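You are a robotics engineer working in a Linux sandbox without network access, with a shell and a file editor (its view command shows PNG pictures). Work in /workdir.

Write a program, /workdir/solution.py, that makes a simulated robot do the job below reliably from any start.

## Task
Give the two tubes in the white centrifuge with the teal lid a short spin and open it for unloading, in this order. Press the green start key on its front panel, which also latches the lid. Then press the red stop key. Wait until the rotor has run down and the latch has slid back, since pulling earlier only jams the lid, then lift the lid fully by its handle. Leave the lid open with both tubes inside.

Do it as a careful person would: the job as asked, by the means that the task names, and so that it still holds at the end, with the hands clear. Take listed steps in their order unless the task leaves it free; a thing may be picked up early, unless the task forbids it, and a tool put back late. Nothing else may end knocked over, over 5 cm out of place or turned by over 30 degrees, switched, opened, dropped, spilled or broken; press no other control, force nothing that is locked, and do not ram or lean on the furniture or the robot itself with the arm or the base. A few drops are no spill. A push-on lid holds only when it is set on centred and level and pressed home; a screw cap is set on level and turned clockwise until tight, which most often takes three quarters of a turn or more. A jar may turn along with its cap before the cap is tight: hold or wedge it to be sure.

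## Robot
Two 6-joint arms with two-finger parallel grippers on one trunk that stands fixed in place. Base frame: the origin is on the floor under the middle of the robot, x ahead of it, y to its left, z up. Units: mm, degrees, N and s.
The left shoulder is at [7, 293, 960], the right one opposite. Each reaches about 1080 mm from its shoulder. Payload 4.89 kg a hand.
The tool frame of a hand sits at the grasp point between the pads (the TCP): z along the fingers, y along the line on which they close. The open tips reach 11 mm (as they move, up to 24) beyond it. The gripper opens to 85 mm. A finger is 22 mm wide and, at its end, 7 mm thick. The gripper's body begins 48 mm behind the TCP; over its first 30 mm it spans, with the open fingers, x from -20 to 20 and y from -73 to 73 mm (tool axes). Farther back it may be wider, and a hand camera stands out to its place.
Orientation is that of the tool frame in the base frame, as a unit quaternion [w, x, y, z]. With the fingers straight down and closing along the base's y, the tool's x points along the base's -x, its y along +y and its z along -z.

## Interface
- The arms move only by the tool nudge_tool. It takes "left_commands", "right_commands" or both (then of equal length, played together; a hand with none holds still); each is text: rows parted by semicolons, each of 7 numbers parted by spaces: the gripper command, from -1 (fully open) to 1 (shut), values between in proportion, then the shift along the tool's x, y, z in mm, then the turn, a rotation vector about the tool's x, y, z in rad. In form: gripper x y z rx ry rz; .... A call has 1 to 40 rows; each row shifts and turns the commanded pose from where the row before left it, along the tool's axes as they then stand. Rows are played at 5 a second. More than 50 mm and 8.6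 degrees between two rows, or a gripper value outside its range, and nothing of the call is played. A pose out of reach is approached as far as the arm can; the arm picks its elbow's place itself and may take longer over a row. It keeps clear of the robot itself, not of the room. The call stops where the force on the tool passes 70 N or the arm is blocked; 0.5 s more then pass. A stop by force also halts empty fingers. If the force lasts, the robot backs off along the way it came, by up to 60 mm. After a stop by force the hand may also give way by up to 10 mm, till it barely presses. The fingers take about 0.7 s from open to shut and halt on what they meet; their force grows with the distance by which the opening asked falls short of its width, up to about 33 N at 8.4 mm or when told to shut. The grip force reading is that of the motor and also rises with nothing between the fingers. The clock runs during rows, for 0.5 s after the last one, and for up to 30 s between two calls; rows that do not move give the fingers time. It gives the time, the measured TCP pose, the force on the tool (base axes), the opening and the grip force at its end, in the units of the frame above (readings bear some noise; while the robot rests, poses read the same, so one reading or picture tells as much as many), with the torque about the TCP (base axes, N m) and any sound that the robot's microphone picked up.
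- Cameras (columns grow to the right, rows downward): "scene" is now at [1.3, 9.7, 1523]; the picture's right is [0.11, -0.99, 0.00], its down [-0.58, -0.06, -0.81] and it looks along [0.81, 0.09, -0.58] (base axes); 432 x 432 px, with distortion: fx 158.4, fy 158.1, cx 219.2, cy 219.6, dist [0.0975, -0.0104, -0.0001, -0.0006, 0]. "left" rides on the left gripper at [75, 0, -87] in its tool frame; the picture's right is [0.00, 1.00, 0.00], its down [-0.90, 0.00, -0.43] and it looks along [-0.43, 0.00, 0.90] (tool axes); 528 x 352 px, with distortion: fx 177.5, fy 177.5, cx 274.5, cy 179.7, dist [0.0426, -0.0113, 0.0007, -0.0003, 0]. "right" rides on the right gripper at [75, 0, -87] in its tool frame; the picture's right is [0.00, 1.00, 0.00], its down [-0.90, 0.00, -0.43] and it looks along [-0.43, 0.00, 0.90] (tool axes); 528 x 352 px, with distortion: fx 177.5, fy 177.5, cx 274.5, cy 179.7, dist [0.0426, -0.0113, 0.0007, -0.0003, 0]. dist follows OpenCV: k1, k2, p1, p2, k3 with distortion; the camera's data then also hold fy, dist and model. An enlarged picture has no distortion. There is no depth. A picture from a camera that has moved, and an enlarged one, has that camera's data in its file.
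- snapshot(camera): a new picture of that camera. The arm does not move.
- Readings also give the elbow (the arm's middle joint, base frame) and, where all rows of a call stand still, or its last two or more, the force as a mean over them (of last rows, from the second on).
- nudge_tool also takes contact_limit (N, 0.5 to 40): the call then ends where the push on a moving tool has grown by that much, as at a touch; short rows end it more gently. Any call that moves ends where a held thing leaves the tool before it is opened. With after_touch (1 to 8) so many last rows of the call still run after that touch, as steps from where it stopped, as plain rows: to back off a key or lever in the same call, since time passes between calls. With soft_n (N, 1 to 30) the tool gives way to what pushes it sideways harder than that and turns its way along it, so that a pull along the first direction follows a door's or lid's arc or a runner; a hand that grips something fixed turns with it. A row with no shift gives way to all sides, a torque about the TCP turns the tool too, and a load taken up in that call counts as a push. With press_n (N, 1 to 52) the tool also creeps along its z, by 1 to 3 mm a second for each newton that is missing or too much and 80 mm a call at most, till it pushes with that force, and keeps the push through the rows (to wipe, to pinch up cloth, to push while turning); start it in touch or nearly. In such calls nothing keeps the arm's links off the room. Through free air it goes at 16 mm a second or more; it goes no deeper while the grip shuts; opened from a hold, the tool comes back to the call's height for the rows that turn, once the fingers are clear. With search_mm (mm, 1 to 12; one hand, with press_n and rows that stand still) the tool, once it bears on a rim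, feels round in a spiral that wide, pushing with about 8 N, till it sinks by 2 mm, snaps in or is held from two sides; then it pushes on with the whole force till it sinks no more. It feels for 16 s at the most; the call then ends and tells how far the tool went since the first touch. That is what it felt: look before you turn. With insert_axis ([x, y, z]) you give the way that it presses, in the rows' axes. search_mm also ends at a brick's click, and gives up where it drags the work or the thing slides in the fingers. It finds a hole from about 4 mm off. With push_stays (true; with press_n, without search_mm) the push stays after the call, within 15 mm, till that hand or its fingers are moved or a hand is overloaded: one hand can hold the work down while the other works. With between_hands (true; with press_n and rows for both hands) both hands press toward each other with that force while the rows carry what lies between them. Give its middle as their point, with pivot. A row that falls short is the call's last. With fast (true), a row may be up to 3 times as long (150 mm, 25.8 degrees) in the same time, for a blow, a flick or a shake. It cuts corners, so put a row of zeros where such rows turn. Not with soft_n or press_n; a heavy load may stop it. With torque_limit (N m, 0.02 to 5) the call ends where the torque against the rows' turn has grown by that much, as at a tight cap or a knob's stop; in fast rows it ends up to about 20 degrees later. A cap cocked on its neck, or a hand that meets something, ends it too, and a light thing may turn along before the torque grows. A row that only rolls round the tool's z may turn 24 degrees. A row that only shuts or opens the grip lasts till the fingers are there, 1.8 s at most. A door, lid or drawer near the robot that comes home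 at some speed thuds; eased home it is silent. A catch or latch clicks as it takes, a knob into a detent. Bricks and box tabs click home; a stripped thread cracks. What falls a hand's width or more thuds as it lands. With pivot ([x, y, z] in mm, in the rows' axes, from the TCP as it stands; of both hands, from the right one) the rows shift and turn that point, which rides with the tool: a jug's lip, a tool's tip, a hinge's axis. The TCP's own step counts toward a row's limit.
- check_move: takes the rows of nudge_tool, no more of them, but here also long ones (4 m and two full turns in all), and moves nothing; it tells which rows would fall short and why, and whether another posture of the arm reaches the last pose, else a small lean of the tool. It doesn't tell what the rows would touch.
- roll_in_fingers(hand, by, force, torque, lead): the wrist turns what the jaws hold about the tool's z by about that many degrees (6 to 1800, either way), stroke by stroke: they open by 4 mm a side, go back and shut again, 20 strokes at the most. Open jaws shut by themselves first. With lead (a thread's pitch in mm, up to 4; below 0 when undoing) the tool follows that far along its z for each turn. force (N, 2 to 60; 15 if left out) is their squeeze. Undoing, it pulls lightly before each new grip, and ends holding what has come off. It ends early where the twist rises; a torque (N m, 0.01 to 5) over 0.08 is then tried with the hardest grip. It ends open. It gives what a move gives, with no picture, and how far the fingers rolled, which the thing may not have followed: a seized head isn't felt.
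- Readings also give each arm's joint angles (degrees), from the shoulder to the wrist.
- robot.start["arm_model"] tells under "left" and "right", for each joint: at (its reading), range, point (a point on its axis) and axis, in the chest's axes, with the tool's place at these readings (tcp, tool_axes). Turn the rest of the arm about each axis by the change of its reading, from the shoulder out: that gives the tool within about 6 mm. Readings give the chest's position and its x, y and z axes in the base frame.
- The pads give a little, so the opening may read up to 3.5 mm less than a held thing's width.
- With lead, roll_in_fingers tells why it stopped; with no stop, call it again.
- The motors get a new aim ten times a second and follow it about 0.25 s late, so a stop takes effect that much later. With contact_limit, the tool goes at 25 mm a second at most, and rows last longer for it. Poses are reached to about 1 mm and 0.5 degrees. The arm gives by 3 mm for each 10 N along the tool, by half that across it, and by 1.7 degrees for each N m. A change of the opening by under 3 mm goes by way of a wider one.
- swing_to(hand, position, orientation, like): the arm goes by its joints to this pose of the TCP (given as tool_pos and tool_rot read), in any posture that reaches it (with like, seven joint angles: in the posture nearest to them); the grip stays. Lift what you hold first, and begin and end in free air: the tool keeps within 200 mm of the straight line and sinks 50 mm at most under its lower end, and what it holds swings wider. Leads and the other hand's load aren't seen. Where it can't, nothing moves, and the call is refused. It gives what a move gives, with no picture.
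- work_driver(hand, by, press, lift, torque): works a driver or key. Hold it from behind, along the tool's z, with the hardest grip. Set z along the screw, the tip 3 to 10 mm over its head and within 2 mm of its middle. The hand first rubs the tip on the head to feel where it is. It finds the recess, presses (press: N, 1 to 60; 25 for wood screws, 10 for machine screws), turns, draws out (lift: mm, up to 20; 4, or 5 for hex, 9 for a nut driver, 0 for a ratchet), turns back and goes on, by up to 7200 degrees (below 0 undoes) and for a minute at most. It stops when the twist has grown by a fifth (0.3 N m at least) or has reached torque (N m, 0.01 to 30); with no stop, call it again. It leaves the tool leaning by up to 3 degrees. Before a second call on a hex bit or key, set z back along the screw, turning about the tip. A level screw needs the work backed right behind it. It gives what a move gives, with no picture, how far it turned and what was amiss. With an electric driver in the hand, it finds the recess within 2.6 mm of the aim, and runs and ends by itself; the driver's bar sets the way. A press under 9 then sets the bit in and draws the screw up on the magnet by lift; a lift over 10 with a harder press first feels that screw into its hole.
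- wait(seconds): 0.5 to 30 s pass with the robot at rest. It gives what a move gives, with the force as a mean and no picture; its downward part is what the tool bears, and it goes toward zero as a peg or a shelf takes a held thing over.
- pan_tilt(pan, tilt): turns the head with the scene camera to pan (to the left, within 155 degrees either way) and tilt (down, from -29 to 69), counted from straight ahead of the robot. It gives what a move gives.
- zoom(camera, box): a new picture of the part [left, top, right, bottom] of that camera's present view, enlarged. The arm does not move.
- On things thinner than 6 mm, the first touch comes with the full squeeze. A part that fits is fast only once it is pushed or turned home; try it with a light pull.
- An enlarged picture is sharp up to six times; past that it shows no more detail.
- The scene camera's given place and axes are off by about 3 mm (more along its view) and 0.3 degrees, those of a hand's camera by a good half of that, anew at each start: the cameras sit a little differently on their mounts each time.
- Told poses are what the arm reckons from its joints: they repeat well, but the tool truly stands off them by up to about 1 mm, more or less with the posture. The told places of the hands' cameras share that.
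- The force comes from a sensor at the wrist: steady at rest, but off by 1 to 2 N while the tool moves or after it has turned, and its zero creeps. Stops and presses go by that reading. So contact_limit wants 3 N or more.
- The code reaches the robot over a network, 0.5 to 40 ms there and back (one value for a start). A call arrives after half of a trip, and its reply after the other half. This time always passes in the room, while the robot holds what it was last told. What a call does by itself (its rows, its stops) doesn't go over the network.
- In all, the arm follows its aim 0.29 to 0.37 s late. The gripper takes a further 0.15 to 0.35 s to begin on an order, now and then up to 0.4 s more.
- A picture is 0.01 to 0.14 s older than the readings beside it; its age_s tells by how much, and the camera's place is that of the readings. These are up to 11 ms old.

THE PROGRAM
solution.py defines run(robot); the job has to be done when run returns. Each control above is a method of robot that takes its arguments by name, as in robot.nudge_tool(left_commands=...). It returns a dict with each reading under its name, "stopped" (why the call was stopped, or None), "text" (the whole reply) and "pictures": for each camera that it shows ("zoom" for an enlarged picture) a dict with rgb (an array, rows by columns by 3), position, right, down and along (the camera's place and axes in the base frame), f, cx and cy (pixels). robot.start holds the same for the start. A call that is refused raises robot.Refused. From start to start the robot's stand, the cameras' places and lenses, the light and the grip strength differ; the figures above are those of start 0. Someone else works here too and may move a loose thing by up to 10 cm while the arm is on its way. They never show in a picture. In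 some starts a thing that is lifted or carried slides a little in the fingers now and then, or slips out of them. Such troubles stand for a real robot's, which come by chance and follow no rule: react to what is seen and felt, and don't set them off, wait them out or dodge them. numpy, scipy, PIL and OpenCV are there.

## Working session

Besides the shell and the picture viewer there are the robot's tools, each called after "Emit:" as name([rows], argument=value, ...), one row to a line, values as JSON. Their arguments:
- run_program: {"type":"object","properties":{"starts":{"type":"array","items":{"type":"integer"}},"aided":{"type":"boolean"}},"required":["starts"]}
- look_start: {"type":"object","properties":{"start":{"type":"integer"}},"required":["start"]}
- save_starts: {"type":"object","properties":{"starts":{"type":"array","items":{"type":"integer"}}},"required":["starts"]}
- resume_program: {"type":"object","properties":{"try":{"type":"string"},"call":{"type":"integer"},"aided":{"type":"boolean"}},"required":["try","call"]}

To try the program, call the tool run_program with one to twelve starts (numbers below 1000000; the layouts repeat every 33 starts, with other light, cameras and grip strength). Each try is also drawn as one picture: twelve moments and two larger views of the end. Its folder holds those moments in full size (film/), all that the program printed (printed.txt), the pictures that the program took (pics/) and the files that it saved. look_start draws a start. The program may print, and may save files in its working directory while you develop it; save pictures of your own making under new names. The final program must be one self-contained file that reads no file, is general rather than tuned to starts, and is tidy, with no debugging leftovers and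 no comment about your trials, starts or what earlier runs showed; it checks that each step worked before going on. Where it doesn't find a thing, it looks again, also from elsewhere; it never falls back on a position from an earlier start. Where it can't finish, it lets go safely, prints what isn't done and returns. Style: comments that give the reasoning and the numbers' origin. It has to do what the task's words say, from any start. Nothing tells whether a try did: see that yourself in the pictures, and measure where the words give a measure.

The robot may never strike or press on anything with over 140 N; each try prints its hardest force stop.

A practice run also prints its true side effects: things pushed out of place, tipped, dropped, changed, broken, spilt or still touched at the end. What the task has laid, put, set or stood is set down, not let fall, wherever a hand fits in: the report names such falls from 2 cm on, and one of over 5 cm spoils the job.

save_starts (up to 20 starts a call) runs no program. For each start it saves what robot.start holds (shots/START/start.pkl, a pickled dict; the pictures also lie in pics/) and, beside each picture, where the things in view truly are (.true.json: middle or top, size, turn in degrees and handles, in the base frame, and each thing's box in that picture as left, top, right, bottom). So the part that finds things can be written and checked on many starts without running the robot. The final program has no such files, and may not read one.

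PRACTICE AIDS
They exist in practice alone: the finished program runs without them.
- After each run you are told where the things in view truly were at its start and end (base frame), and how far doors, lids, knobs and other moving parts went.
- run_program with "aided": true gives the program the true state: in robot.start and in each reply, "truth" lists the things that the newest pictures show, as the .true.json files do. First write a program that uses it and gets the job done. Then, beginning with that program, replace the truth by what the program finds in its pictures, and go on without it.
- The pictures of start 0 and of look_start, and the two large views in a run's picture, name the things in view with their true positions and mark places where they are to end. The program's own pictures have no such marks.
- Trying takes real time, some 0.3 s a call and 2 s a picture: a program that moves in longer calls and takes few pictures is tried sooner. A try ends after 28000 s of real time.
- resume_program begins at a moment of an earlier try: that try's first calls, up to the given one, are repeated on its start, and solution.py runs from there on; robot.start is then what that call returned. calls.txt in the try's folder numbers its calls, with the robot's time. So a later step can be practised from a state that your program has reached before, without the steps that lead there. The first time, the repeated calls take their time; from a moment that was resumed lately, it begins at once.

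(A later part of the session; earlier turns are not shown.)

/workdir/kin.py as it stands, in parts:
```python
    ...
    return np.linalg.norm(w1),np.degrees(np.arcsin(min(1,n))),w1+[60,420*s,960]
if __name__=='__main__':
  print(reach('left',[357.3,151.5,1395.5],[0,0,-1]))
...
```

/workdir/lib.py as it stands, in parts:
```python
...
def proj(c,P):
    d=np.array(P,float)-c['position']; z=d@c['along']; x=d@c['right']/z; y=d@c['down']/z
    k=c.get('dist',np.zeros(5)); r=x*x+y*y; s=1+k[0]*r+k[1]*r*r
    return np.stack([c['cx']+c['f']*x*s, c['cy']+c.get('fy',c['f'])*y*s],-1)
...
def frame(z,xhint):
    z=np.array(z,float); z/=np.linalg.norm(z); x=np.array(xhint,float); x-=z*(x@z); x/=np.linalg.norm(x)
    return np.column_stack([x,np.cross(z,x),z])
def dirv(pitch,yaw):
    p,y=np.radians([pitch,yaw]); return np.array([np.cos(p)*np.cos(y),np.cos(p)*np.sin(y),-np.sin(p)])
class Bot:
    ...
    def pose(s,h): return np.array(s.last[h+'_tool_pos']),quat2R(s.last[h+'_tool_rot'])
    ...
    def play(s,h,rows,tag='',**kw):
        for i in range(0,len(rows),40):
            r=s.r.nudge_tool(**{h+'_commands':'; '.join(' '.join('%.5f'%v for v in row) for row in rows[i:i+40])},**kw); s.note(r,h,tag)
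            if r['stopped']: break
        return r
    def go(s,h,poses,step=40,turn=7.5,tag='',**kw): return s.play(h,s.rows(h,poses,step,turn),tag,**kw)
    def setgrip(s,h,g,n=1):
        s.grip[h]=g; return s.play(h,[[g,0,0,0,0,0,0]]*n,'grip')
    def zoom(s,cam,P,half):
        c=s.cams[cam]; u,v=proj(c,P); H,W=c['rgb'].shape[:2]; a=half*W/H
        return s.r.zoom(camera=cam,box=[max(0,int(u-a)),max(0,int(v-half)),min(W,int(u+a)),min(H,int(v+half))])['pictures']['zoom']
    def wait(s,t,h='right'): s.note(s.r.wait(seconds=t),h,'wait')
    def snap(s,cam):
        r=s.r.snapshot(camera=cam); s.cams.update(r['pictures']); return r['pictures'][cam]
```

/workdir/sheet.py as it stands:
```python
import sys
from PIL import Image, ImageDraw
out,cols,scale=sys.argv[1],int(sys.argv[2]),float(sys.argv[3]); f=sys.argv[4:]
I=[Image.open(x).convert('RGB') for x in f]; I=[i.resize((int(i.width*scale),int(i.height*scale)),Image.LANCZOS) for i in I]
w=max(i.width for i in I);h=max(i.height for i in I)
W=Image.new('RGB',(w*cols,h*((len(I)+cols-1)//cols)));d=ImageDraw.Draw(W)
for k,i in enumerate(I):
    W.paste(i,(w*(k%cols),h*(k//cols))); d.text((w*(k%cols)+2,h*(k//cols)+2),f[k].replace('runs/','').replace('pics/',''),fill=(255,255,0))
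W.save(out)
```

View /workdir/pics/a.png

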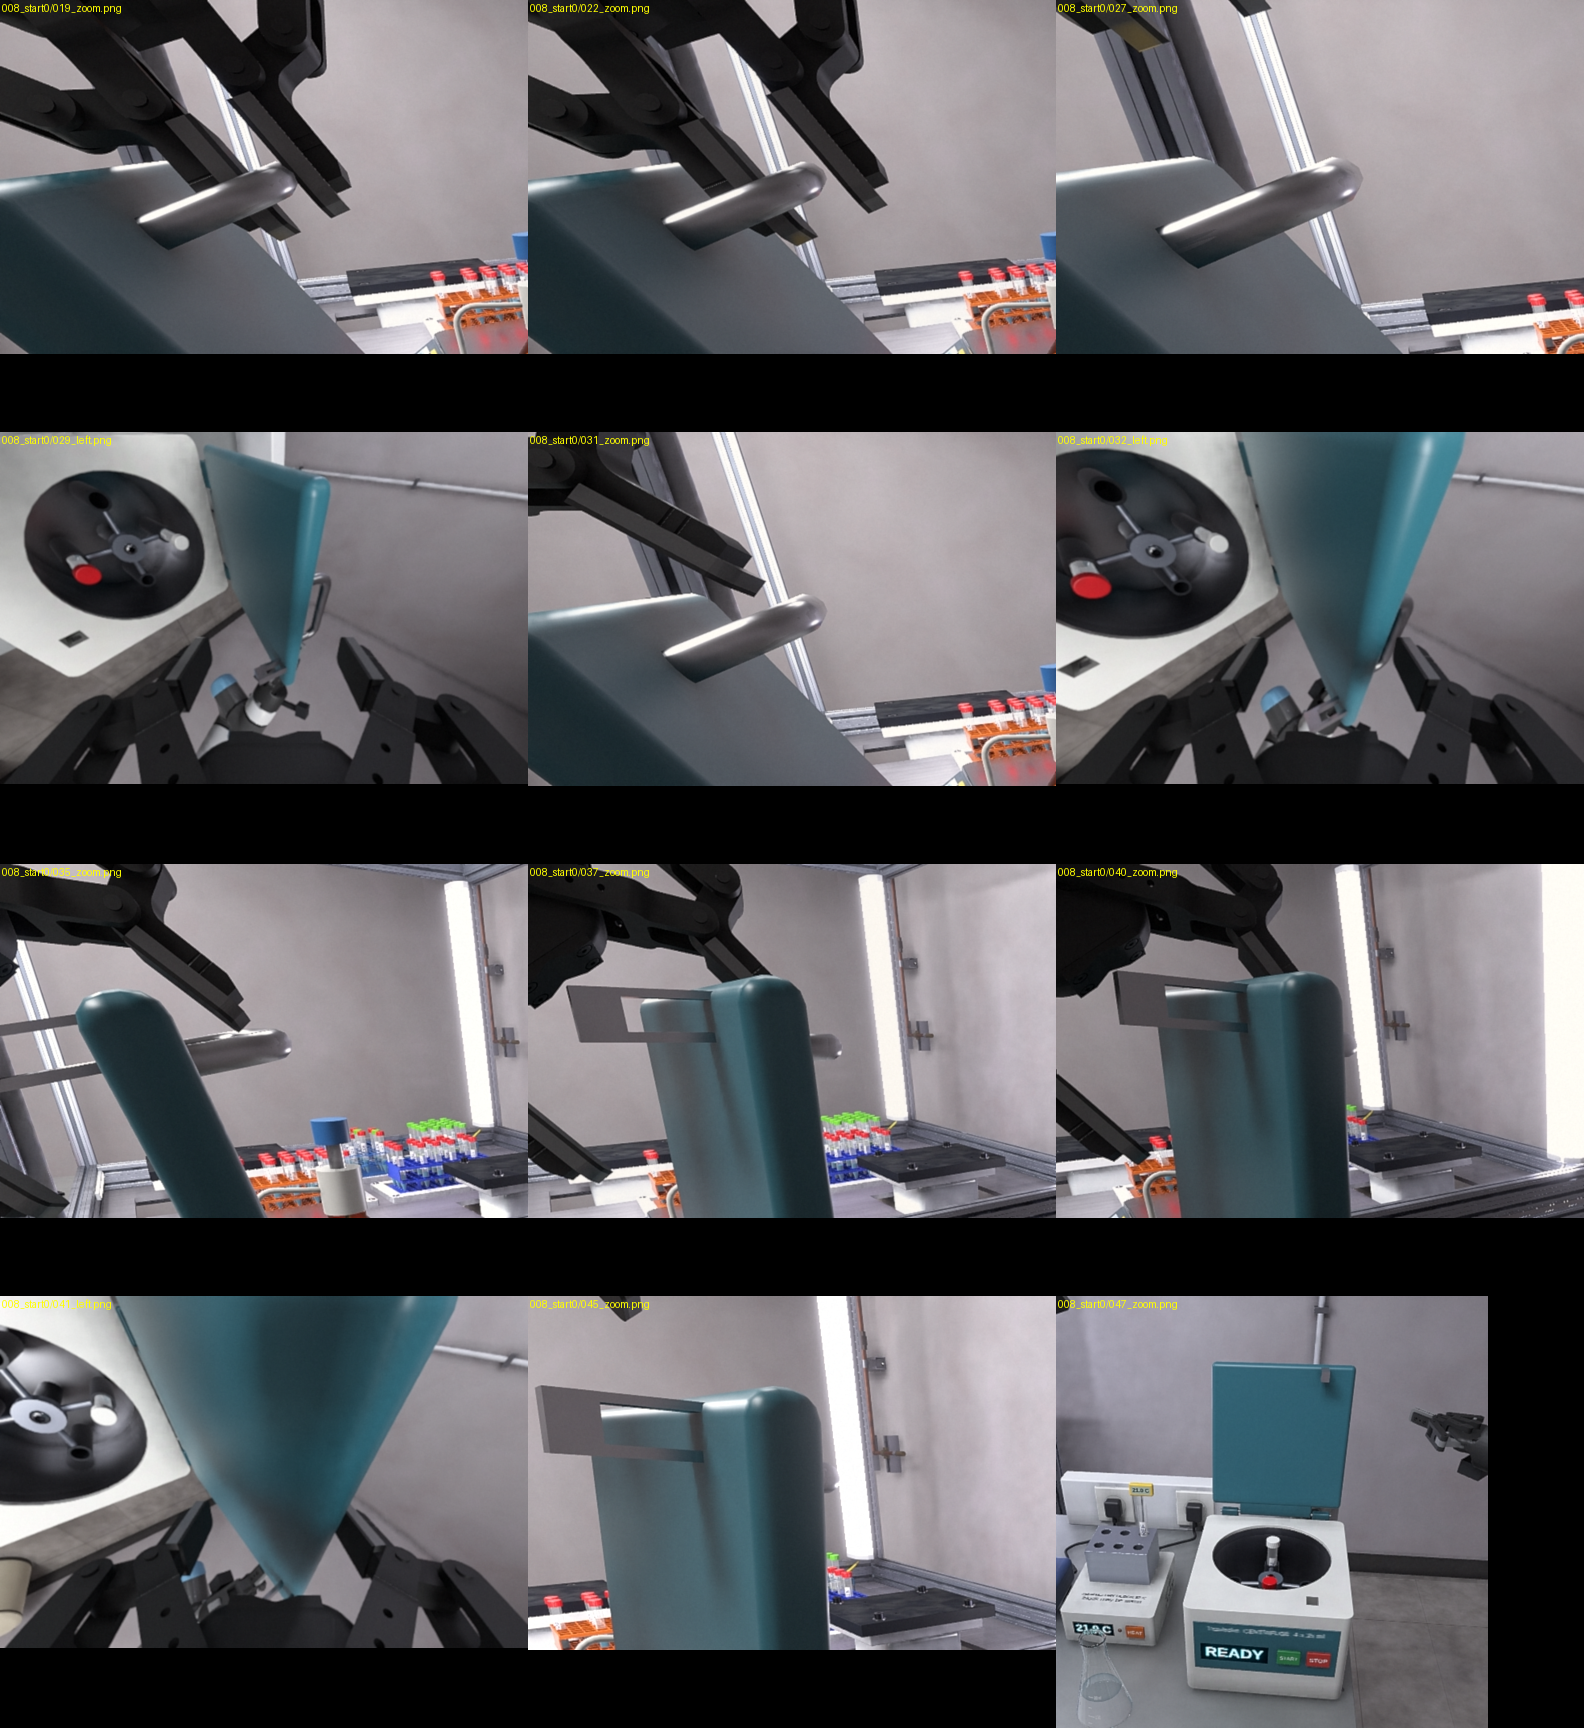

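```bash
cd /workdir; cat > dev.py <<'E'
import json,numpy as np,cv2
from PIL import Image
def load(f):
    c=json.load(open(f[:-4]+'.json')); c={k:(np.array(v,float) if isinstance(v,list) else v) for k,v in c.items()}
    c['rgb']=np.array(Image.open(f).convert('RGB')); return c
E
cat > m1.py <<'E'
from dev import *; from lib import proj
p=np.array([906,22.4,1024.])
def rect(c,o,u,v,ur,vr,s=3):
    U,V=np.meshgrid(np.arange(ur[0],ur[1],np.sign(ur[1]-ur[0])/s),np.arange(vr[0],vr[1],np.sign(vr[1]-vr[0])/s))
    m=proj(c,p+o+U[...,None]*np.array(u)+V[...,None]*np.array(v)).astype(np.float32)
    im=cv2.remap(c['rgb'],m[...,0],m[...,1],cv2.INTER_CUBIC); g=im.copy()
    for a in range(-400,400,10):
        x=int(round((a-ur[0])*np.sign(ur[1]-ur[0])*s)); y=int(round((a-vr[0])*np.sign(vr[1]-vr[0])*s))
        cv2.line(g,(x,0),(x,9999),(255,255,0),1); cv2.line(g,(0,y),(9999,y),(255,255,0),1)
    im=cv2.addWeighted(im,.75,g,.25,0)
    for a in range(-400,400,20):
        x=int(round((a-ur[0])*np.sign(ur[1]-ur[0])*s)); y=int(round((a-vr[0])*np.sign(vr[1]-vr[0])*s))
        cv2.putText(im,str(a),(x,10),0,.35,(255,0,255)); cv2.putText(im,str(a),(0,y),0,.35,(255,0,255))
    return im
if __name__=='__main__':
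  a=rect(load('runs/005_start0/pics/001_zoom.png'),[-276.5,0,0],[0,1,0],[0,0,1],(130,-130),(10,-130))
  b=rect(load('runs/006_start0/pics/004_right.png'),[-276.5,0,0],[0,1,0],[0,0,1],(130,-130),(10,-130))
  c=rect(load('runs/005_start0/pics/001_zoom.png'),[0,0,14],[0,1,0],[1,0,0],(130,-130),(-130,-270))
  d=rect(load('runs/007_start0/pics/008_zoom.png'),[0,0,14],[0,1,0],[1,0,0],(130,-130),(-130,-270))
  t=np.radians(95)
  e=rect(load('runs/008_start0/pics/045_zoom.png'),[0,-110,0],[np.cos(t),0,-np.sin(t)],[np.sin(t),0,np.cos(t)],(-300,-170),(25,-45),6)
  f=rect(load('runs/006_start0/pics/004_right.png'),[-231,0,0],[0,1,0],[0,0,1],(65,-65),(60,-10),6)
  Image.fromarray(np.vstack([np.hstack([a,b]),np.hstack([c,d]),np.hstack([e,f])])).save('pics/a.png')
E
python3 m1.py
```

```text
(no output)
```

View /workdir/pics/a.png

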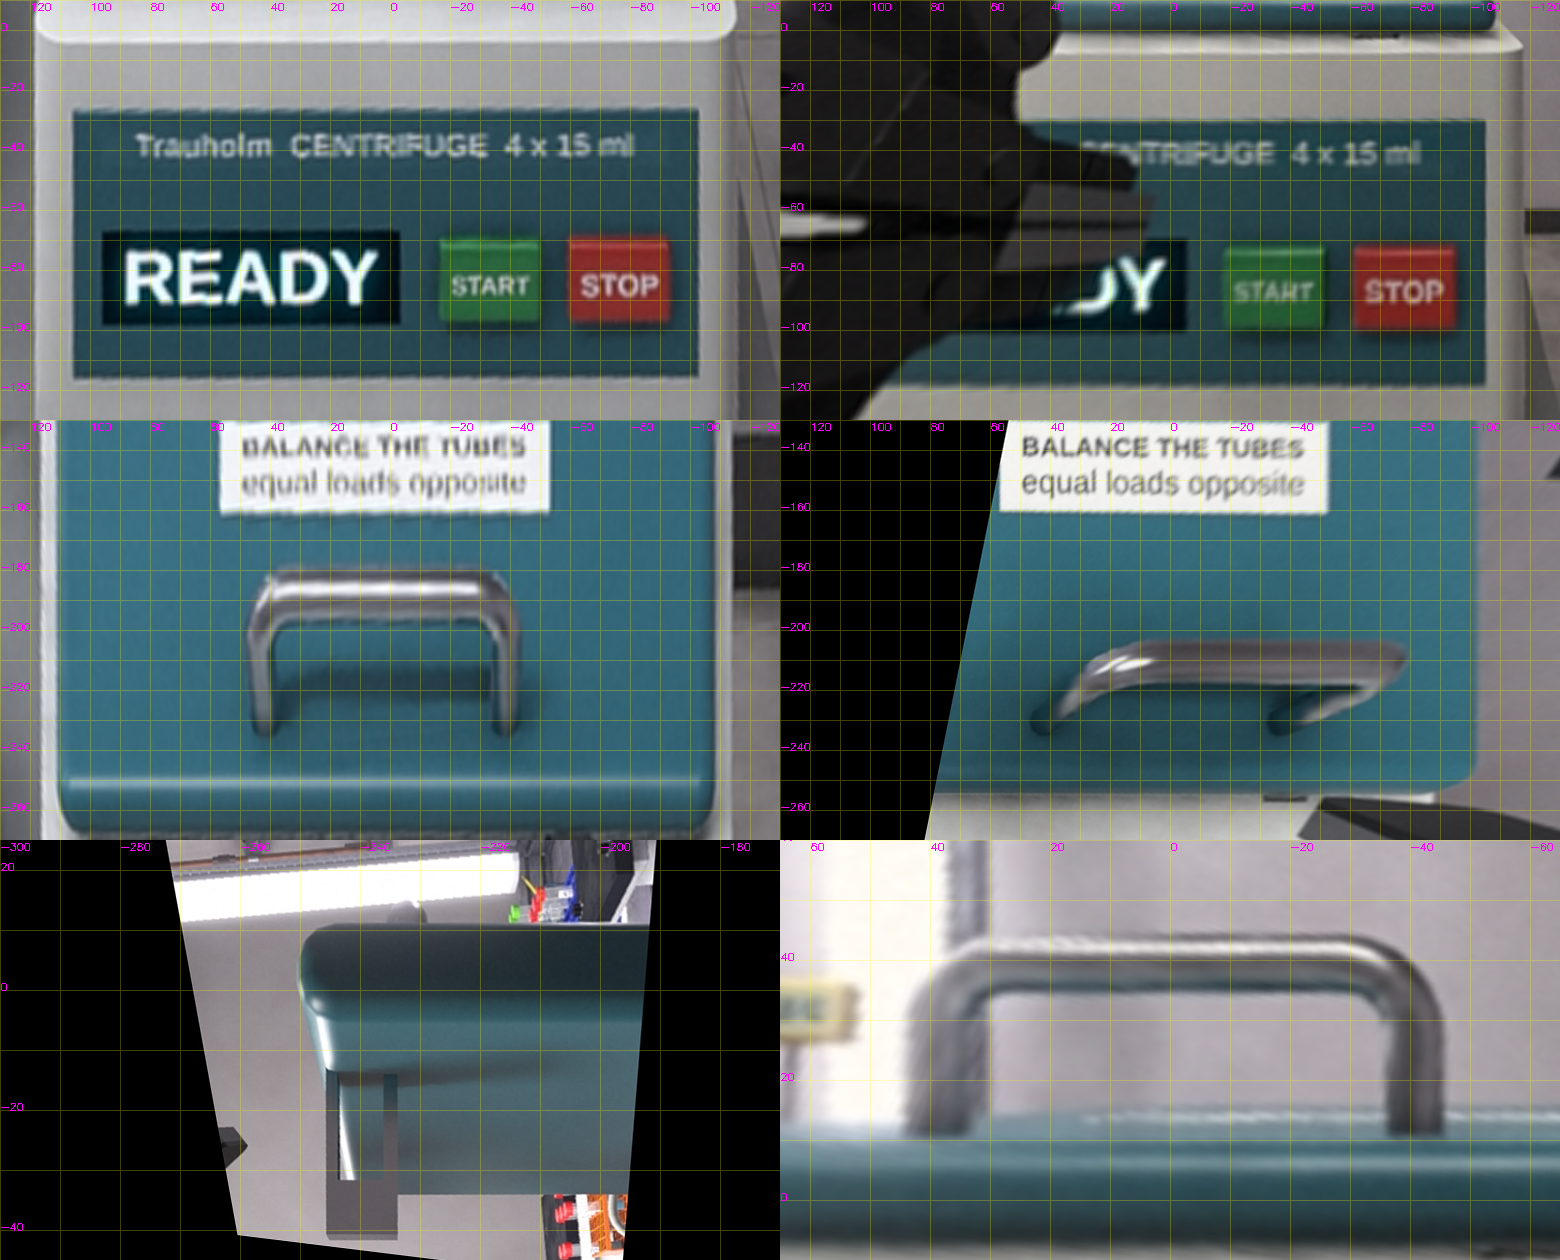

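```bash
cd /workdir; cat > e5.py <<'E'
def run(robot):
    b=Bot(robot); T={t['name']:t for t in robot.start['truth']}
    p=np.array(T['centrifuge lid']['pivot']); print('PIVOT',p.tolist(),T['centrifuge lid']['centre'],T['centrifuge start key']['centre'])
    b.zoom('scene',p+[-200,0,-30],42)
    RL=frame(dirv(60,-10),[-1,0,0]); home=b.pose('left')
    h='right'; b.grip[h]=1
    R=frame(dirv(35,0),[-1,0,0])
    def tip(P): return np.array(P,float)-R@[-11,0,24]
    ks=p+[-280,-35,-84]; kr=p+[-280,-78,-84]
    b.go(h,[(tip(p+[-340,-40,150]),R)],tag='over'); b.snap(h); b.zoom(h,p+[-240,0,-20],80)
    look=(tip(p+[-330,-35,-20]),R)
    b.go(h,[look]); b.snap(h); b.zoom(h,p+[-276,44,-84],45)
    lat=p+[-250,-65,-8]
    b.go('left',[(p+[-300,20,200],frame(dirv(70,0),[-1,0,0]))]); b.snap('left'); b.zoom('left',lat,20)
    def bolt(r): print('   bolt',[t for t in r['truth'] if 'bolt' in t['name'] or 'rotor' in t['name']])
    for k in (ks,kr):
        b.go(h,[(tip(k+[-12,0,0]),R)],tag='before')
        rows=b.rows(h,[(tip(k+[10,0,0]),R)],step=1.2)+[[1,*(R.T@[-15,0,0]),0,0,0]]
        if k is kr: b.zoom('left',lat,20)
        bolt(b.play(h,rows,'press',contact_limit=8,after_touch=1))
        if k is kr:
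            for i in range(4): bolt(b.play(h,[[1,0,0,0,0,0,0]]))
        b.go(h,[look],tag='back'); b.zoom(h,p+[-276,44,-84],45); b.wait(3); bolt(b.last)
    b.zoom('left',lat,20)
    Ro=frame(dirv(50,50),[0,0,-1])
    b.go(h,[(tip(p+[-380,-200,50]),R),(p+[-350,-300,220]-Ro@[75,0,-87],Ro)],tag='obs'); b.snap(h)
    h='left'; b.grip[h]=0.1
    def H(th):
        t=np.radians(th); return p+[-231*np.cos(t)+41*np.sin(t),0,231*np.sin(t)+41*np.cos(t)]
    def hp(th,phi,psi=30,back=0,low=0):
        t,f,s=np.radians([th,phi,psi])
        z=np.array([np.cos(s)*np.cos(f),-np.sin(s),-np.cos(s)*np.sin(f)]); up=np.array([np.sin(f),0,np.cos(f)])
        return H(th)-(10+back)*z-low*up,frame(z,[0,-1,0])
    b.go(h,[hp(0,60,back=80)]); b.snap(h)
    b.go(h,[hp(0,60)],step=10)
    b.setgrip(h,0.9,3)
    for a0,a1 in ((0,10),(10,30),(30,50),(50,70)):
        b.go(h,[hp(t,60+t/12) for t in np.arange(a0+2,a1+.1,2)],tag='lift %d'%a1,contact_limit=25); b.snap('right')
    b.setgrip(h,0.6,3)
    b.go(h,[hp(70,66,back=40)],step=10); b.snap('right')
    b.go(h,[hp(70,50,back=70)],step=10)
    b.grip[h]=-1
    b.go(h,[hp(70,40,back=70,low=46)],step=10); b.snap('left')
    b.go(h,[hp(70,40,back=20,low=46)],step=10)
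    f=lambda t:40+(t-70)*17/25
    b.go(h,[hp(t,f(t),back=13,low=46) for t in range(70,91)],tag='push'); b.snap('right')
    b.go(h,[hp(t,f(min(t,95)),back=13,low=46) for t in np.arange(90.5,98,.5)],tag='push',contact_limit=6); b.snap('left')
    b.go(h,[hp(95,f(95),back=70,low=46)],step=10)
    b.go(h,[(p+[-150,100,330],hp(95,60)[1])]); b.snap('left'); b.snap('right')
E
cat lib.py e5.py > solution.py
```

```text
(no output)
```

Emit:
run_program(starts=[0,1,2], aided=true)

```text
start 0: the program ran to its end; ended at 76 s after 55 calls; force stops 0; side effects: none; picture: runs/009_start0/film.png
truly, at the start (base frame, mm): centrifuge start key middle [628.0, -13.0, 940.0], slid to -0.0 (shut 0.0, open 2.0); centrifuge stop key middle [628.0, -56.0, 940.0], slid to -0.0 (shut 0.0, open 2.0); centrifuge lid middle [779.0, 22.0, 1028.0], turned to -0.0 degrees (shut 0.0, open 95.0)
truly, at the end (base frame, mm): centrifuge start key middle [628.0, -13.0, 940.0], slid to -0.0 (shut 0.0, open 2.0); centrifuge stop key middle [628.0, -56.0, 940.0], slid to -0.0 (shut 0.0, open 2.0); centrifuge lid middle [921.0, 22.0, 1151.0], turned to 95.0 degrees (shut 0.0, open 95.0); tube cap middle [723.0, 41.0, 1004.0], turned 72.0 degrees; stem thermometer middle [879.0, 255.0, 1014.0], turned -90.0 degrees; tube cap middle [837.0, 4.0, 1004.0], turned 72.0 degrees; balance tube middle [723.0, 41.0, 949.0], turned 72.0 degrees; centrifuge middle [771.0, 22.0, 940.0], turned -90.0 degrees; centrifuge rotor middle [780.0, 22.0, 933.0], turned to 3762.0 degrees (shut 0.0, open 360.0); test tube middle [837.0, 4.0, 949.0], turned 72.0 degrees; dummy tube middle [876.0, 255.0, 985.0], turned -90.0 degrees
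truly, parts that move: centrifuge start key slides from 0 (shut) to 2 (open) mm: -0 at the start, -0 to -0 on the way, -0 at the end; centrifuge stop key slides from 0 (shut) to 2 (open) mm: -0 at the start, -0 to -0 on the way, -0 at the end; centrifuge lid turns from 0 (shut) to 95 (open) degrees: -0 at the start, -0 to 95 on the way, 95 at the end; heater key slides from 0 (shut) to 2 (open) mm: -0 at the start, -0 to -0 on the way, -0 at the end; centrifuge lock bolt slides from 0 (shut) to 18 (open) mm: 18 at the start, -0 to 18 on the way, -0 at the end; centrifuge rotor turns from 0 (shut) to 360 (open) degrees: 3762 at the start, 3762 to 3762 on the way, 3762 at the end
, 144.2, 67.0, 103.0] stop None [] [-0.0, -0.0, 9.9, -0.0]
lift 30 t 47.2 left [722.9, 26.5, 1183.4] F [-2.5, -4.6, -1.2] T [-0.04, 0.2, -0.63] w 9.9 18.9 q [13.2, 19.3, 0.0, 77.7, 130.5, 66.4, 102.7] stop None [] [-0.0, -0.0, 30.6, 3762.0, -0.0]
lift 50 t 51.1 left [784.8, 27.2, 1234.8] F [-2.2, -8.3, -1.0] T [0.11, 0.12, -0.5] w 9.9 19.1 q [12.0, 28.2, 0.0, 56.3, 115.5, 65.7, 101.6] stop None [] [-0.0, -0.0, 50.2, 3762.0, -0.0]
lift 70 t 55.0 left [858.5, 27.5, 1263.1] F [-6.5, -11.6, 0.1] T [0.6, 0.62, -0.41] w 9.9 18.7 q [10.9, 46.1, 0.0, 20.5, 94.8, 65.6, 100.6] stop None [] [-0.0, -0.0, 69.5, 3762.0]
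grip t 57.3 left [857.8, 27.4, 1262.9] F [-0.1, 0.7, 0.7] T [-0.02, 0.03, -0.03] w 17.1 0.0 q [11.0, 46.8, 0.0, 18.9, 93.2, 65.6, 99.9] stop None [] [-0.0, -0.0, 69.0, 3762.0]
 t 58.7 left [852.2, 52.3, 1295.6] F [-0.3, -0.4, -0.2] T [0.03, -0.06, 0.05] w 17.7 0.1 q [8.9, 41.3, 0.0, 26.1, 98.3, 63.9, 101.6] stop None [] [-0.0, -0.0, 70.1, 3762.0]
 t 60.2 left [820.8, 61.8, 1307.9] F [0.3, 0.3, -0.2] T [-0.03, 0.01, -0.05] w 17.7 0.0 q [9.1, 27.6, 0.0, 53.2, 124.1, 65.9, 97.6] stop None [] [-0.0, -0.0, 70.1, 3762.0]
 t 62.0 left [782.5, 62.7, 1264.9] F [0.1, -0.4, -0.3] T [0.01, -0.02, 0.03] w 85.2 0.1 q [10.2, 19.9, 0.0, 75.9, 148.8, 68.3, 96.8] stop None [] [-0.0, -0.0, 70.1, 3762.0, -0.0]
 t 63.9 left [816.4, 36.3, 1236.4] F [0.1, -0.5, 0.4] T [0.06, 0.04, 0.05] w 85.2 0.1 q [11.9, 26.4, 0.0, 70.9, 150.9, 69.4, 98.3] stop None [] [-0.0, -0.0, 70.1, 3762.0, -0.0]
push t 68.7 left [897.8, 33.4, 1244.9] F [-0.7, -0.9, 3.2] T [0.04, -0.14, 0.0] w 85.2 0.5 q [10.2, 42.8, 0.0, 36.0, 119.4, 66.2, 98.9] stop None [] [-0.0, -0.0, 89.7, 3762.0]
push t 72.2 left [922.0, 32.1, 1243.6] F [-1.4, 0.6, 1.4] T [0.04, 0.01, 0.01] w 86.1 0.2 q [9.9, 51.7, 0.0, 18.2, 107.6, 65.7, 99.0] stop stopped in row 15 (left hand): the force on the tool changed by as much as was asked; the commanded pose now lies on the row's line, as far along as the tool got ["stopped in row 15 (left hand): the force on the tool changed by as much as was asked; the commanded pose now lies on the row's line, as far along as the tool got"] [-0.0, -0.0, 95.0, 3762.0]
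 t 74.2 left [891.2, 61.8, 1282.6] F [0.3, -0.5, 0.3] T [0.08, 0.05, 0.0] w 85.2 0.0 q [8.0, 43.7, 0.0, 26.7, 106.8, 64.4, 97.4] stop None [] [-0.0, -0.0, 95.0, 3762.0]
 t 76.1 left [756.0, 122.1, 1354.4] F [0.4, -0.6, 0.5] T [0.1, 0.08, 0.01] w 85.2 0.0 q [4.2, 19.9, 0.0, 51.8, 103.8, 62.2, 94.0] stop None [] [-0.0, -0.0, 95.0, 3762.0]

start 1: the program ran to its end; ended at 76 s after 55 calls; force stops 0; side effects: none; picture: runs/009_start1/film.png
truly, at the start (base frame, mm): centrifuge start key middle [578.0, 87.0, 940.0], slid to -0.0 (shut 0.0, open 2.0); centrifuge stop key middle [578.0, 44.0, 940.0], slid to -0.0 (shut 0.0, open 2.0); centrifuge lid middle [729.0, 122.0, 1028.0], turned to -0.0 degrees (shut 0.0, open 95.0)
truly, at the end (base frame, mm): centrifuge start key middle [578.0, 87.0, 940.0], slid to -0.0 (shut 0.0, open 2.0); centrifuge stop key middle [578.0, 44.0, 940.0], slid to -0.0 (shut 0.0, open 2.0); centrifuge lid middle [871.0, 122.0, 1151.0], turned to 95.0 degrees (shut 0.0, open 95.0); tube cap middle [766.0, 74.0, 1004.0], turned 36.0 degrees; stem thermometer middle [829.0, 355.0, 1014.0], turned -90.0 degrees; tube cap middle [695.0, 171.0, 1004.0], turned 36.0 degrees; test tube middle [766.0, 74.0, 949.0], turned 36.0 degrees; centrifuge middle [721.0, 122.0, 940.0], turned -90.0 degrees; centrifuge rotor middle [730.0, 122.0, 933.0], turned to 3726.0 degrees (shut 0.0, open 360.0); balance tube middle [695.0, 171.0, 949.0], turned 36.0 degrees; dummy tube middle [826.0, 355.0, 985.0], turned -90.0 degrees
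truly, parts that move: centrifuge start key slides from 0 (shut) to 2 (open) mm: -0 at the start, -0 to -0 on the way, -0 at the end; centrifuge stop key slides from 0 (shut) to 2 (open) mm: -0 at the start, -0 to -0 on the way, -0 at the end; centrifuge lid turns from 0 (shut) to 95 (open) degrees: -0 at the start, -0 to 95 on the way, 95 at the end; heater key slides from 0 (shut) to 2 (open) mm: -0 at the start, -0 to -0 on the way, -0 at the end; centrifuge lock bolt slides from 0 (shut) to 18 (open) mm: 18 at the start, -0 to 18 on the way, -0 at the end; centrifuge rotor turns from 0 (shut) to 360 (open) degrees: 3726 at the start, 3726 to 3726 on the way, 3726 at the end
, 141.6, 62.1, 94.0] stop None [] [-0.0, -0.0, 10.1, -0.0]
lift 30 t 47.3 left [672.1, 127.4, 1182.1] F [-3.6, 0.1, -1.2] T [0.07, 0.08, -0.46] w 10.1 27.0 q [4.1, 7.1, 0.0, 92.3, 129.0, 61.9, 93.8] stop None [] [-0.0, -0.0, 30.0, 3726.0, -0.0]
lift 50 t 51.2 left [735.3, 127.2, 1234.9] F [0.0, -2.2, -4.6] T [0.12, 0.16, -0.77] w 10.4 27.2 q [3.6, 15.3, 0.0, 73.8, 117.1, 61.6, 94.1] stop None [] [-0.0, -0.0, 50.3, 3726.0, -0.0]
lift 70 t 55.2 left [811.3, 127.3, 1264.3] F [-0.8, -4.4, -1.7] T [0.7, 0.32, -0.39] w 10.4 25.0 q [3.3, 28.0, 0.0, 50.7, 104.7, 61.6, 93.7] stop None [] [-0.0, -0.0, 70.2, 3726.0]
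grip t 57.2 left [811.1, 127.4, 1264.5] F [0.7, 0.1, 0.7] T [0.04, 0.11, -0.05] w 16.7 0.0 q [3.3, 27.9, 0.0, 50.8, 104.7, 61.7, 93.8] stop None [] [-0.0, -0.0, 69.7, 3726.0]
 t 58.6 left [799.1, 148.0, 1294.1] F [0.1, -0.5, 0.0] T [0.05, 0.01, 0.0] w 16.7 0.1 q [1.4, 26.0, 0.0, 49.3, 100.6, 60.4, 92.1] stop None [] [-0.0, -0.0, 69.7, 3726.0]
 t 60.0 left [771.2, 162.9, 1307.4] F [-0.2, 0.3, 0.1] T [-0.01, -0.01, -0.01] w 16.7 0.1 q [0.2, 15.1, 0.0, 69.8, 124.6, 60.1, 89.9] stop None [] [-0.0, -0.0, 69.7, 3726.0]
 t 61.9 left [732.0, 161.1, 1265.6] F [-0.9, 0.7, 1.2] T [0.04, 0.04, -0.02] w 85.1 0.1 q [0.4, 8.2, 0.0, 90.2, 148.5, 60.3, 90.2] stop None [] [-0.0, -0.0, 69.7, 3726.0, -0.0]
 t 63.7 left [767.3, 137.1, 1235.8] F [-0.7, 1.0, 0.9] T [-0.02, 0.01, -0.05] w 85.1 0.0 q [2.9, 14.6, 0.0, 86.9, 152.3, 62.2, 92.0] stop None [] [-0.0, -0.0, 69.7, 3726.0, -0.0]
push t 68.5 left [847.5, 134.2, 1245.2] F [-1.1, 0.3, 5.3] T [0.06, -0.17, 0.0] w 85.1 1.2 q [2.6, 27.9, 0.0, 59.9, 125.6, 61.3, 92.5] stop None [] [-0.0, -0.0, 89.1, 3726.0]
push t 72.3 left [874.4, 133.8, 1243.0] F [0.1, 0.3, 0.2] T [-0.02, 0.02, -0.04] w 85.1 0.0 q [2.5, 33.2, 0.0, 50.4, 118.7, 61.3, 92.4] stop stopped in row 15 (left hand): the force on the tool changed by as much as was asked; the commanded pose now lies on the row's line, as far along as the tool got ["stopped in row 15 (left hand): the force on the tool changed by as much as was asked; the commanded pose now lies on the row's line, as far along as the tool got"] [-0.0, -0.0, 95.0, 3726.0]
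 t 74.1 left [841.4, 162.1, 1282.9] F [0.6, 0.0, 0.5] T [0.03, 0.09, -0.05] w 85.1 0.2 q [0.3, 27.9, 0.0, 51.9, 112.6, 60.3, 90.1] stop None [] [-0.0, -0.0, 95.0, 3726.0]
 t 75.7 left [706.0, 222.0, 1354.4] F [0.8, -0.8, 0.0] T [0.09, 0.08, 0.0] w 85.1 0.0 q [-6.1, 8.7, 0.0, 64.9, 100.4, 57.2, 84.1] stop None [] [-0.0, -0.0, 95.0, 3726.0]

start 2: the program ran to its end; ended at 75 s after 55 calls; force stops 0; side effects: none; picture: runs/009_start2/film.png
truly, at the start (base frame, mm): centrifuge start key middle [578.0, 37.0, 940.0], slid to -0.0 (shut 0.0, open 2.0); centrifuge stop key middle [578.0, -6.0, 940.0], slid to -0.0 (shut 0.0, open 2.0); centrifuge lid middle [729.0, 72.0, 1028.0], turned to -0.0 degrees (shut 0.0, open 95.0)
truly, at the end (base frame, mm): centrifuge start key middle [578.0, 38.0, 940.0], slid to -0.0 (shut 0.0, open 2.0); centrifuge stop key middle [578.0, -5.0, 940.0], slid to -0.0 (shut 0.0, open 2.0); centrifuge lid middle [871.0, 72.0, 1151.0], turned to 95.0 degrees (shut 0.0, open 95.0); tube cap middle [766.0, 24.0, 1004.0], turned 36.0 degrees; stem thermometer middle [829.0, 305.0, 1014.0], turned -90.0 degrees; tube cap middle [695.0, 121.0, 1004.0], turned 36.0 degrees; test tube middle [766.0, 24.0, 949.0], turned 36.0 degrees; centrifuge middle [721.0, 72.0, 940.0], turned -90.0 degrees; centrifuge rotor middle [730.0, 72.0, 933.0], turned to 3726.0 degrees (shut 0.0, open 360.0); balance tube middle [695.0, 121.0, 949.0], turned 36.0 degrees; dummy tube middle [826.0, 305.0, 985.0], turned -90.0 degrees
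truly, parts that move: centrifuge start key slides from 0 (shut) to 2 (open) mm: -0 at the start, -0 to -0 on the way, -0 at the end; centrifuge stop key slides from 0 (shut) to 2 (open) mm: -0 at the start, -0 to -0 on the way, -0 at the end; centrifuge lid turns from 0 (shut) to 95 (open) degrees: -0 at the start, -0 to 95 on the way, 95 at the end; heater key slides from 0 (shut) to 2 (open) mm: -0 at the start, -0 to -0 on the way, -0 at the end; centrifuge lock bolt slides from 0 (shut) to 18 (open) mm: 18 at the start, -0 to 18 on the way, -0 at the end; centrifuge rotor turns from 0 (shut) to 360 (open) degrees: 3726 at the start, 3726 to 3726 on the way, 3726 at the end
4.9, 65.4, 99.4] stop None [] [-0.0, -0.0, 10.0, -0.0]
lift 30 t 46.2 left [672.0, 77.9, 1182.2] F [-1.1, -3.2, -3.0] T [-0.05, 0.2, -0.6] w 10.0 20.9 q [9.2, 9.8, 0.0, 89.7, 131.3, 64.0, 99.0] stop None [] [-0.0, -0.0, 30.0, 3726.0, -0.0]
lift 50 t 50.2 left [735.7, 78.1, 1235.4] F [-3.3, -4.5, -1.8] T [0.01, -0.06, -0.43] w 10.0 20.1 q [8.2, 18.0, 0.0, 70.5, 118.3, 63.7, 98.0] stop None [] [-0.0, -0.0, 50.3, 3726.0, -0.0]
lift 70 t 54.1 left [809.2, 77.9, 1263.2] F [-3.7, -5.9, -1.1] T [0.3, 0.84, -0.71] w 10.0 20.8 q [7.5, 31.1, 0.0, 45.7, 103.3, 63.9, 97.1] stop None [] [-0.0, -0.0, 69.5, 3726.0]
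grip t 56.1 left [809.2, 78.0, 1263.5] F [0.1, 0.5, 0.8] T [-0.02, 0.06, -0.06] w 17.2 0.0 q [7.6, 31.2, 0.0, 45.4, 103.0, 64.0, 96.9] stop None [] [-0.0, -0.0, 69.2, 3726.0]
 t 57.5 left [799.9, 101.6, 1294.7] F [1.8, -0.5, -0.2] T [0.03, 0.19, -0.12] w 17.2 0.1 q [5.5, 27.7, 0.0, 47.7, 103.9, 62.4, 97.2] stop None [] [-0.0, -0.0, 69.5, 3726.0]
 t 59.0 left [770.6, 112.8, 1307.0] F [1.5, 0.0, 0.8] T [0.06, 0.21, -0.1] w 17.2 0.0 q [5.2, 17.1, 0.0, 67.9, 127.3, 63.5, 94.8] stop None [] [-0.0, -0.0, 69.5, 3726.0]
 t 60.8 left [731.9, 112.7, 1264.8] F [1.7, 0.2, 1.1] T [0.07, 0.24, -0.13] w 85.2 0.0 q [5.8, 10.6, 0.0, 87.9, 150.5, 64.5, 94.1] stop None [] [-0.0, -0.0, 69.5, 3726.0, -0.0]
 t 62.6 left [766.1, 87.2, 1236.2] F [0.9, 0.1, 1.1] T [0.04, 0.19, -0.07] w 85.2 0.1 q [8.0, 17.0, 0.0, 84.0, 153.5, 66.3, 95.6] stop None [] [-0.0, -0.0, 69.5, 3726.0, -0.0]
push t 67.4 left [849.0, 85.2, 1245.4] F [1.3, 0.4, 5.2] T [0.05, 0.03, -0.12] w 85.2 0.4 q [6.6, 30.5, 0.0, 56.2, 126.4, 63.7, 95.9] stop None [] [-0.0, -0.0, 89.5, 3726.0]
push t 71.2 left [873.4, 84.3, 1243.7] F [-1.8, 0.1, 1.0] T [-0.02, -0.14, 0.02] w 85.6 0.8 q [6.5, 35.7, 0.0, 46.6, 119.1, 63.9, 96.2] stop stopped in row 15 (left hand): the force on the tool changed by as much as was asked; the commanded pose now lies on the row's line, as far along as the tool got ["stopped in row 15 (left hand): the force on the tool changed by as much as was asked; the commanded pose now lies on the row's line, as far along as the tool got"] [-0.0, -0.0, 95.0, 3726.0]
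 t 73.0 left [841.1, 113.1, 1282.6] F [0.4, -0.2, -1.3] T [-0.07, -0.07, -0.03] w 85.2 0.0 q [4.4, 29.9, 0.0, 49.4, 114.3, 62.4, 94.5] stop None [] [-0.0, -0.0, 95.0, 3726.0]
 t 74.6 left [706.4, 173.3, 1354.9] F [-0.4, 0.6, -0.9] T [-0.13, -0.12, -0.01] w 85.2 0.0 q [-0.8, 10.2, 0.0, 63.7, 103.7, 59.7, 88.9] stop None [] [-0.0, -0.0, 95.0, 3726.0]
```

```bash
cd /workdir; for s in 0 1; do sed -n 5,26p runs/009_start$s/printed.txt | sed -e 's/ T \[.*stop / /' | cut -c1-200; done; python3 sheet.py pics/a.png 4 0.8 $(ls runs/009_start1/pics/*.png | grep -v 000_ )
```

```text
before t 7.4 right [587.5, -12.1, 944.8] F [1.1, -1.4, 1.4] None [] [-0.0, -0.0, -0.0, -0.0]
press t 11.8 right [586.4, -12.8, 944.8] F [0.2, -0.1, -0.4] None ['a touch in row 15; it went on from row 20', 'heard: click'] [-0.0, -0.0, -0.0, -0.0]
   bolt []
back t 12.9 right [551.2, -12.7, 1008.5] F [-0.5, 0.3, -0.1] None [] [-0.0, -0.0, -0.0, -0.0]
wait t 16.4 right [551.0, -12.6, 1008.7] F [-0.3, -0.2, -0.5] None [] [-0.0, -0.0, -0.0, -0.0]
   bolt []
before t 17.6 right [587.4, -56.5, 944.8] F [-0.2, 0.1, 0.3] None [] [-0.0, -0.0, -0.0, -0.0]
press t 22.2 right [586.9, -56.0, 944.8] F [0.1, -0.2, -0.7] None ['a touch in row 15; it went on from row 20', 'heard: click'] [-0.0, -0.0, -0.0, 18.0, -0.0]
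   bolt [{'name': 'centrifuge lock bolt', 'centre': [665.0, -48.0, 1003.0], 'moves': 'slides', 'axis': [0.0, 1.0, 0.0], 'now': 18.0, 'shut_open': [0.0, 18.0]}]
 t 23.0 right [586.9, -55.7, 944.6] F [-0.1, -0.4, -0.3] None [] [-0.0, -0.0, -0.0, -0.0, -0.0]
   bolt [{'name': 'centrifuge lock bolt', 'centre': [665.0, -66.0, 1003.0], 'moves': 'slides', 'axis': [0.0, 1.0, 0.0], 'now': -0.0, 'shut_open': [0.0, 18.0]}]
 t 23.9 right [586.9, -55.7, 944.6] F [0.0, -0.4, -0.7] None [] [-0.0, -0.0, -0.0, -0.0, -0.0]
   bolt [{'name': 'centrifuge lock bolt', 'centre': [665.0, -66.0, 1003.0], 'moves': 'slides', 'axis': [0.0, 1.0, 0.0], 'now': -0.0, 'shut_open': [0.0, 18.0]}]
 t 24.7 right [586.9, -55.7, 944.6] F [0.1, -0.3, -0.4] None [] [-0.0, -0.0, -0.0, -0.0, -0.0]
   bolt [{'name': 'centrifuge lock bolt', 'centre': [665.0, -66.0, 1003.0], 'moves': 'slides', 'axis': [0.0, 1.0, 0.0], 'now': -0.0, 'shut_open': [0.0, 18.0]}]
 t 25.5 right [586.9, -55.7, 944.6] F [0.2, -0.6, -0.5] None [] [-0.0, -0.0, -0.0, -0.0, -0.0]
   bolt [{'name': 'centrifuge lock bolt', 'centre': [665.0, -66.0, 1003.0], 'moves': 'slides', 'axis': [0.0, 1.0, 0.0], 'now': -0.0, 'shut_open': [0.0, 18.0]}]
back t 26.7 right [549.9, -13.9, 1008.5] F [0.1, -1.1, -0.7] None [] [-0.0, -0.0, -0.0, -0.0, -0.0]
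wait t 30.3 right [550.0, -13.9, 1008.5] F [0.4, -0.5, -0.6] None [] [-0.0, -0.0, -0.0, -0.0]
   bolt []
obs t 33.3 right [629.1, -189.1, 1226.7] F [0.0, 0.9, -2.6] None [] [-0.0, -0.0, -0.0, -0.0]
 t 36.5 left [636.2, 67.0, 1133.0] F [2.0, 0.2, 2.5] None [] [-0.0, -0.0, -0.0, -0.0]
before t 7.3 right [538.3, 87.4, 944.6] F [1.8, -3.3, 1.1] None [] [-0.0, -0.0, -0.0, -0.0]
press t 11.7 right [536.4, 87.0, 945.3] F [0.2, 1.3, -0.9] None ['a touch in row 16; it went on from row 20', 'heard: click'] [-0.0, -0.0, -0.0, -0.0]
   bolt []
back t 12.7 right [500.1, 87.6, 1009.0] F [0.0, 1.3, -0.1] None [] [-0.0, -0.0, -0.0, -0.0]
wait t 16.2 right [500.2, 86.5, 1009.1] F [0.3, 1.8, -0.5] None [] [-0.0, -0.0, -0.0, -0.0]
   bolt []
before t 17.4 right [537.7, 44.7, 944.9] F [-1.3, 1.2, 0.2] None [] [-0.0, -0.0, -0.0, -0.0]
press t 21.8 right [536.2, 44.2, 944.9] F [0.8, 0.7, 0.1] None ['a touch in row 15; it went on from row 20', 'heard: click'] [-0.0, -0.0, -0.0, 18.0, -0.0]
   bolt [{'name': 'centrifuge lock bolt', 'centre': [615.0, 52.0, 1003.0], 'moves': 'slides', 'axis': [0.0, 1.0, 0.0], 'now': 18.0, 'shut_open': [0.0, 18.0]}]
 t 22.6 right [536.2, 44.2, 945.1] F [0.9, 1.1, 0.4] None [] [-0.0, -0.0, -0.0, -0.0, -0.0]
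   bolt [{'name': 'centrifuge lock bolt', 'centre': [615.0, 34.0, 1003.0], 'moves': 'slides', 'axis': [0.0, 1.0, 0.0], 'now': -0.0, 'shut_open': [0.0, 18.0]}]
 t 23.4 right [536.2, 44.1, 945.0] F [0.7, 1.1, 0.1] None [] [-0.0, -0.0, -0.0, -0.0, -0.0]
   bolt [{'name': 'centrifuge lock bolt', 'centre': [615.0, 34.0, 1003.0], 'moves': 'slides', 'axis': [0.0, 1.0, 0.0], 'now': -0.0, 'shut_open': [0.0, 18.0]}]
 t 24.1 right [536.2, 44.2, 945.0] F [0.7, 0.7, 0.0] None [] [-0.0, -0.0, -0.0, -0.0, -0.0]
   bolt [{'name': 'centrifuge lock bolt', 'centre': [615.0, 34.0, 1003.0], 'moves': 'slides', 'axis': [0.0, 1.0, 0.0], 'now': -0.0, 'shut_open': [0.0, 18.0]}]
 t 24.9 right [536.2, 44.2, 945.0] F [0.8, 0.6, 0.3] None [] [-0.0, -0.0, -0.0, -0.0, -0.0]
   bolt [{'name': 'centrifuge lock bolt', 'centre': [615.0, 34.0, 1003.0], 'moves': 'slides', 'axis': [0.0, 1.0, 0.0], 'now': -0.0, 'shut_open': [0.0, 18.0]}]
back t 26.3 right [499.6, 87.1, 1008.5] F [0.7, 0.3, -0.1] None [] [-0.0, -0.0, -0.0, -0.0, -0.0]
wait t 29.9 right [499.7, 87.0, 1008.9] F [1.0, 0.0, -0.7] None [] [-0.0, -0.0, -0.0, -0.0]
   bolt []
obs t 33.1 right [579.6, -90.8, 1225.4] F [1.5, -1.5, -1.0] None [] [-0.0, -0.0, -0.0, -0.0]
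 t 36.3 left [585.3, 166.6, 1132.9] F [-0.2, 2.1, -1.6] None [] [-0.0, -0.0, -0.0, -0.0]
```

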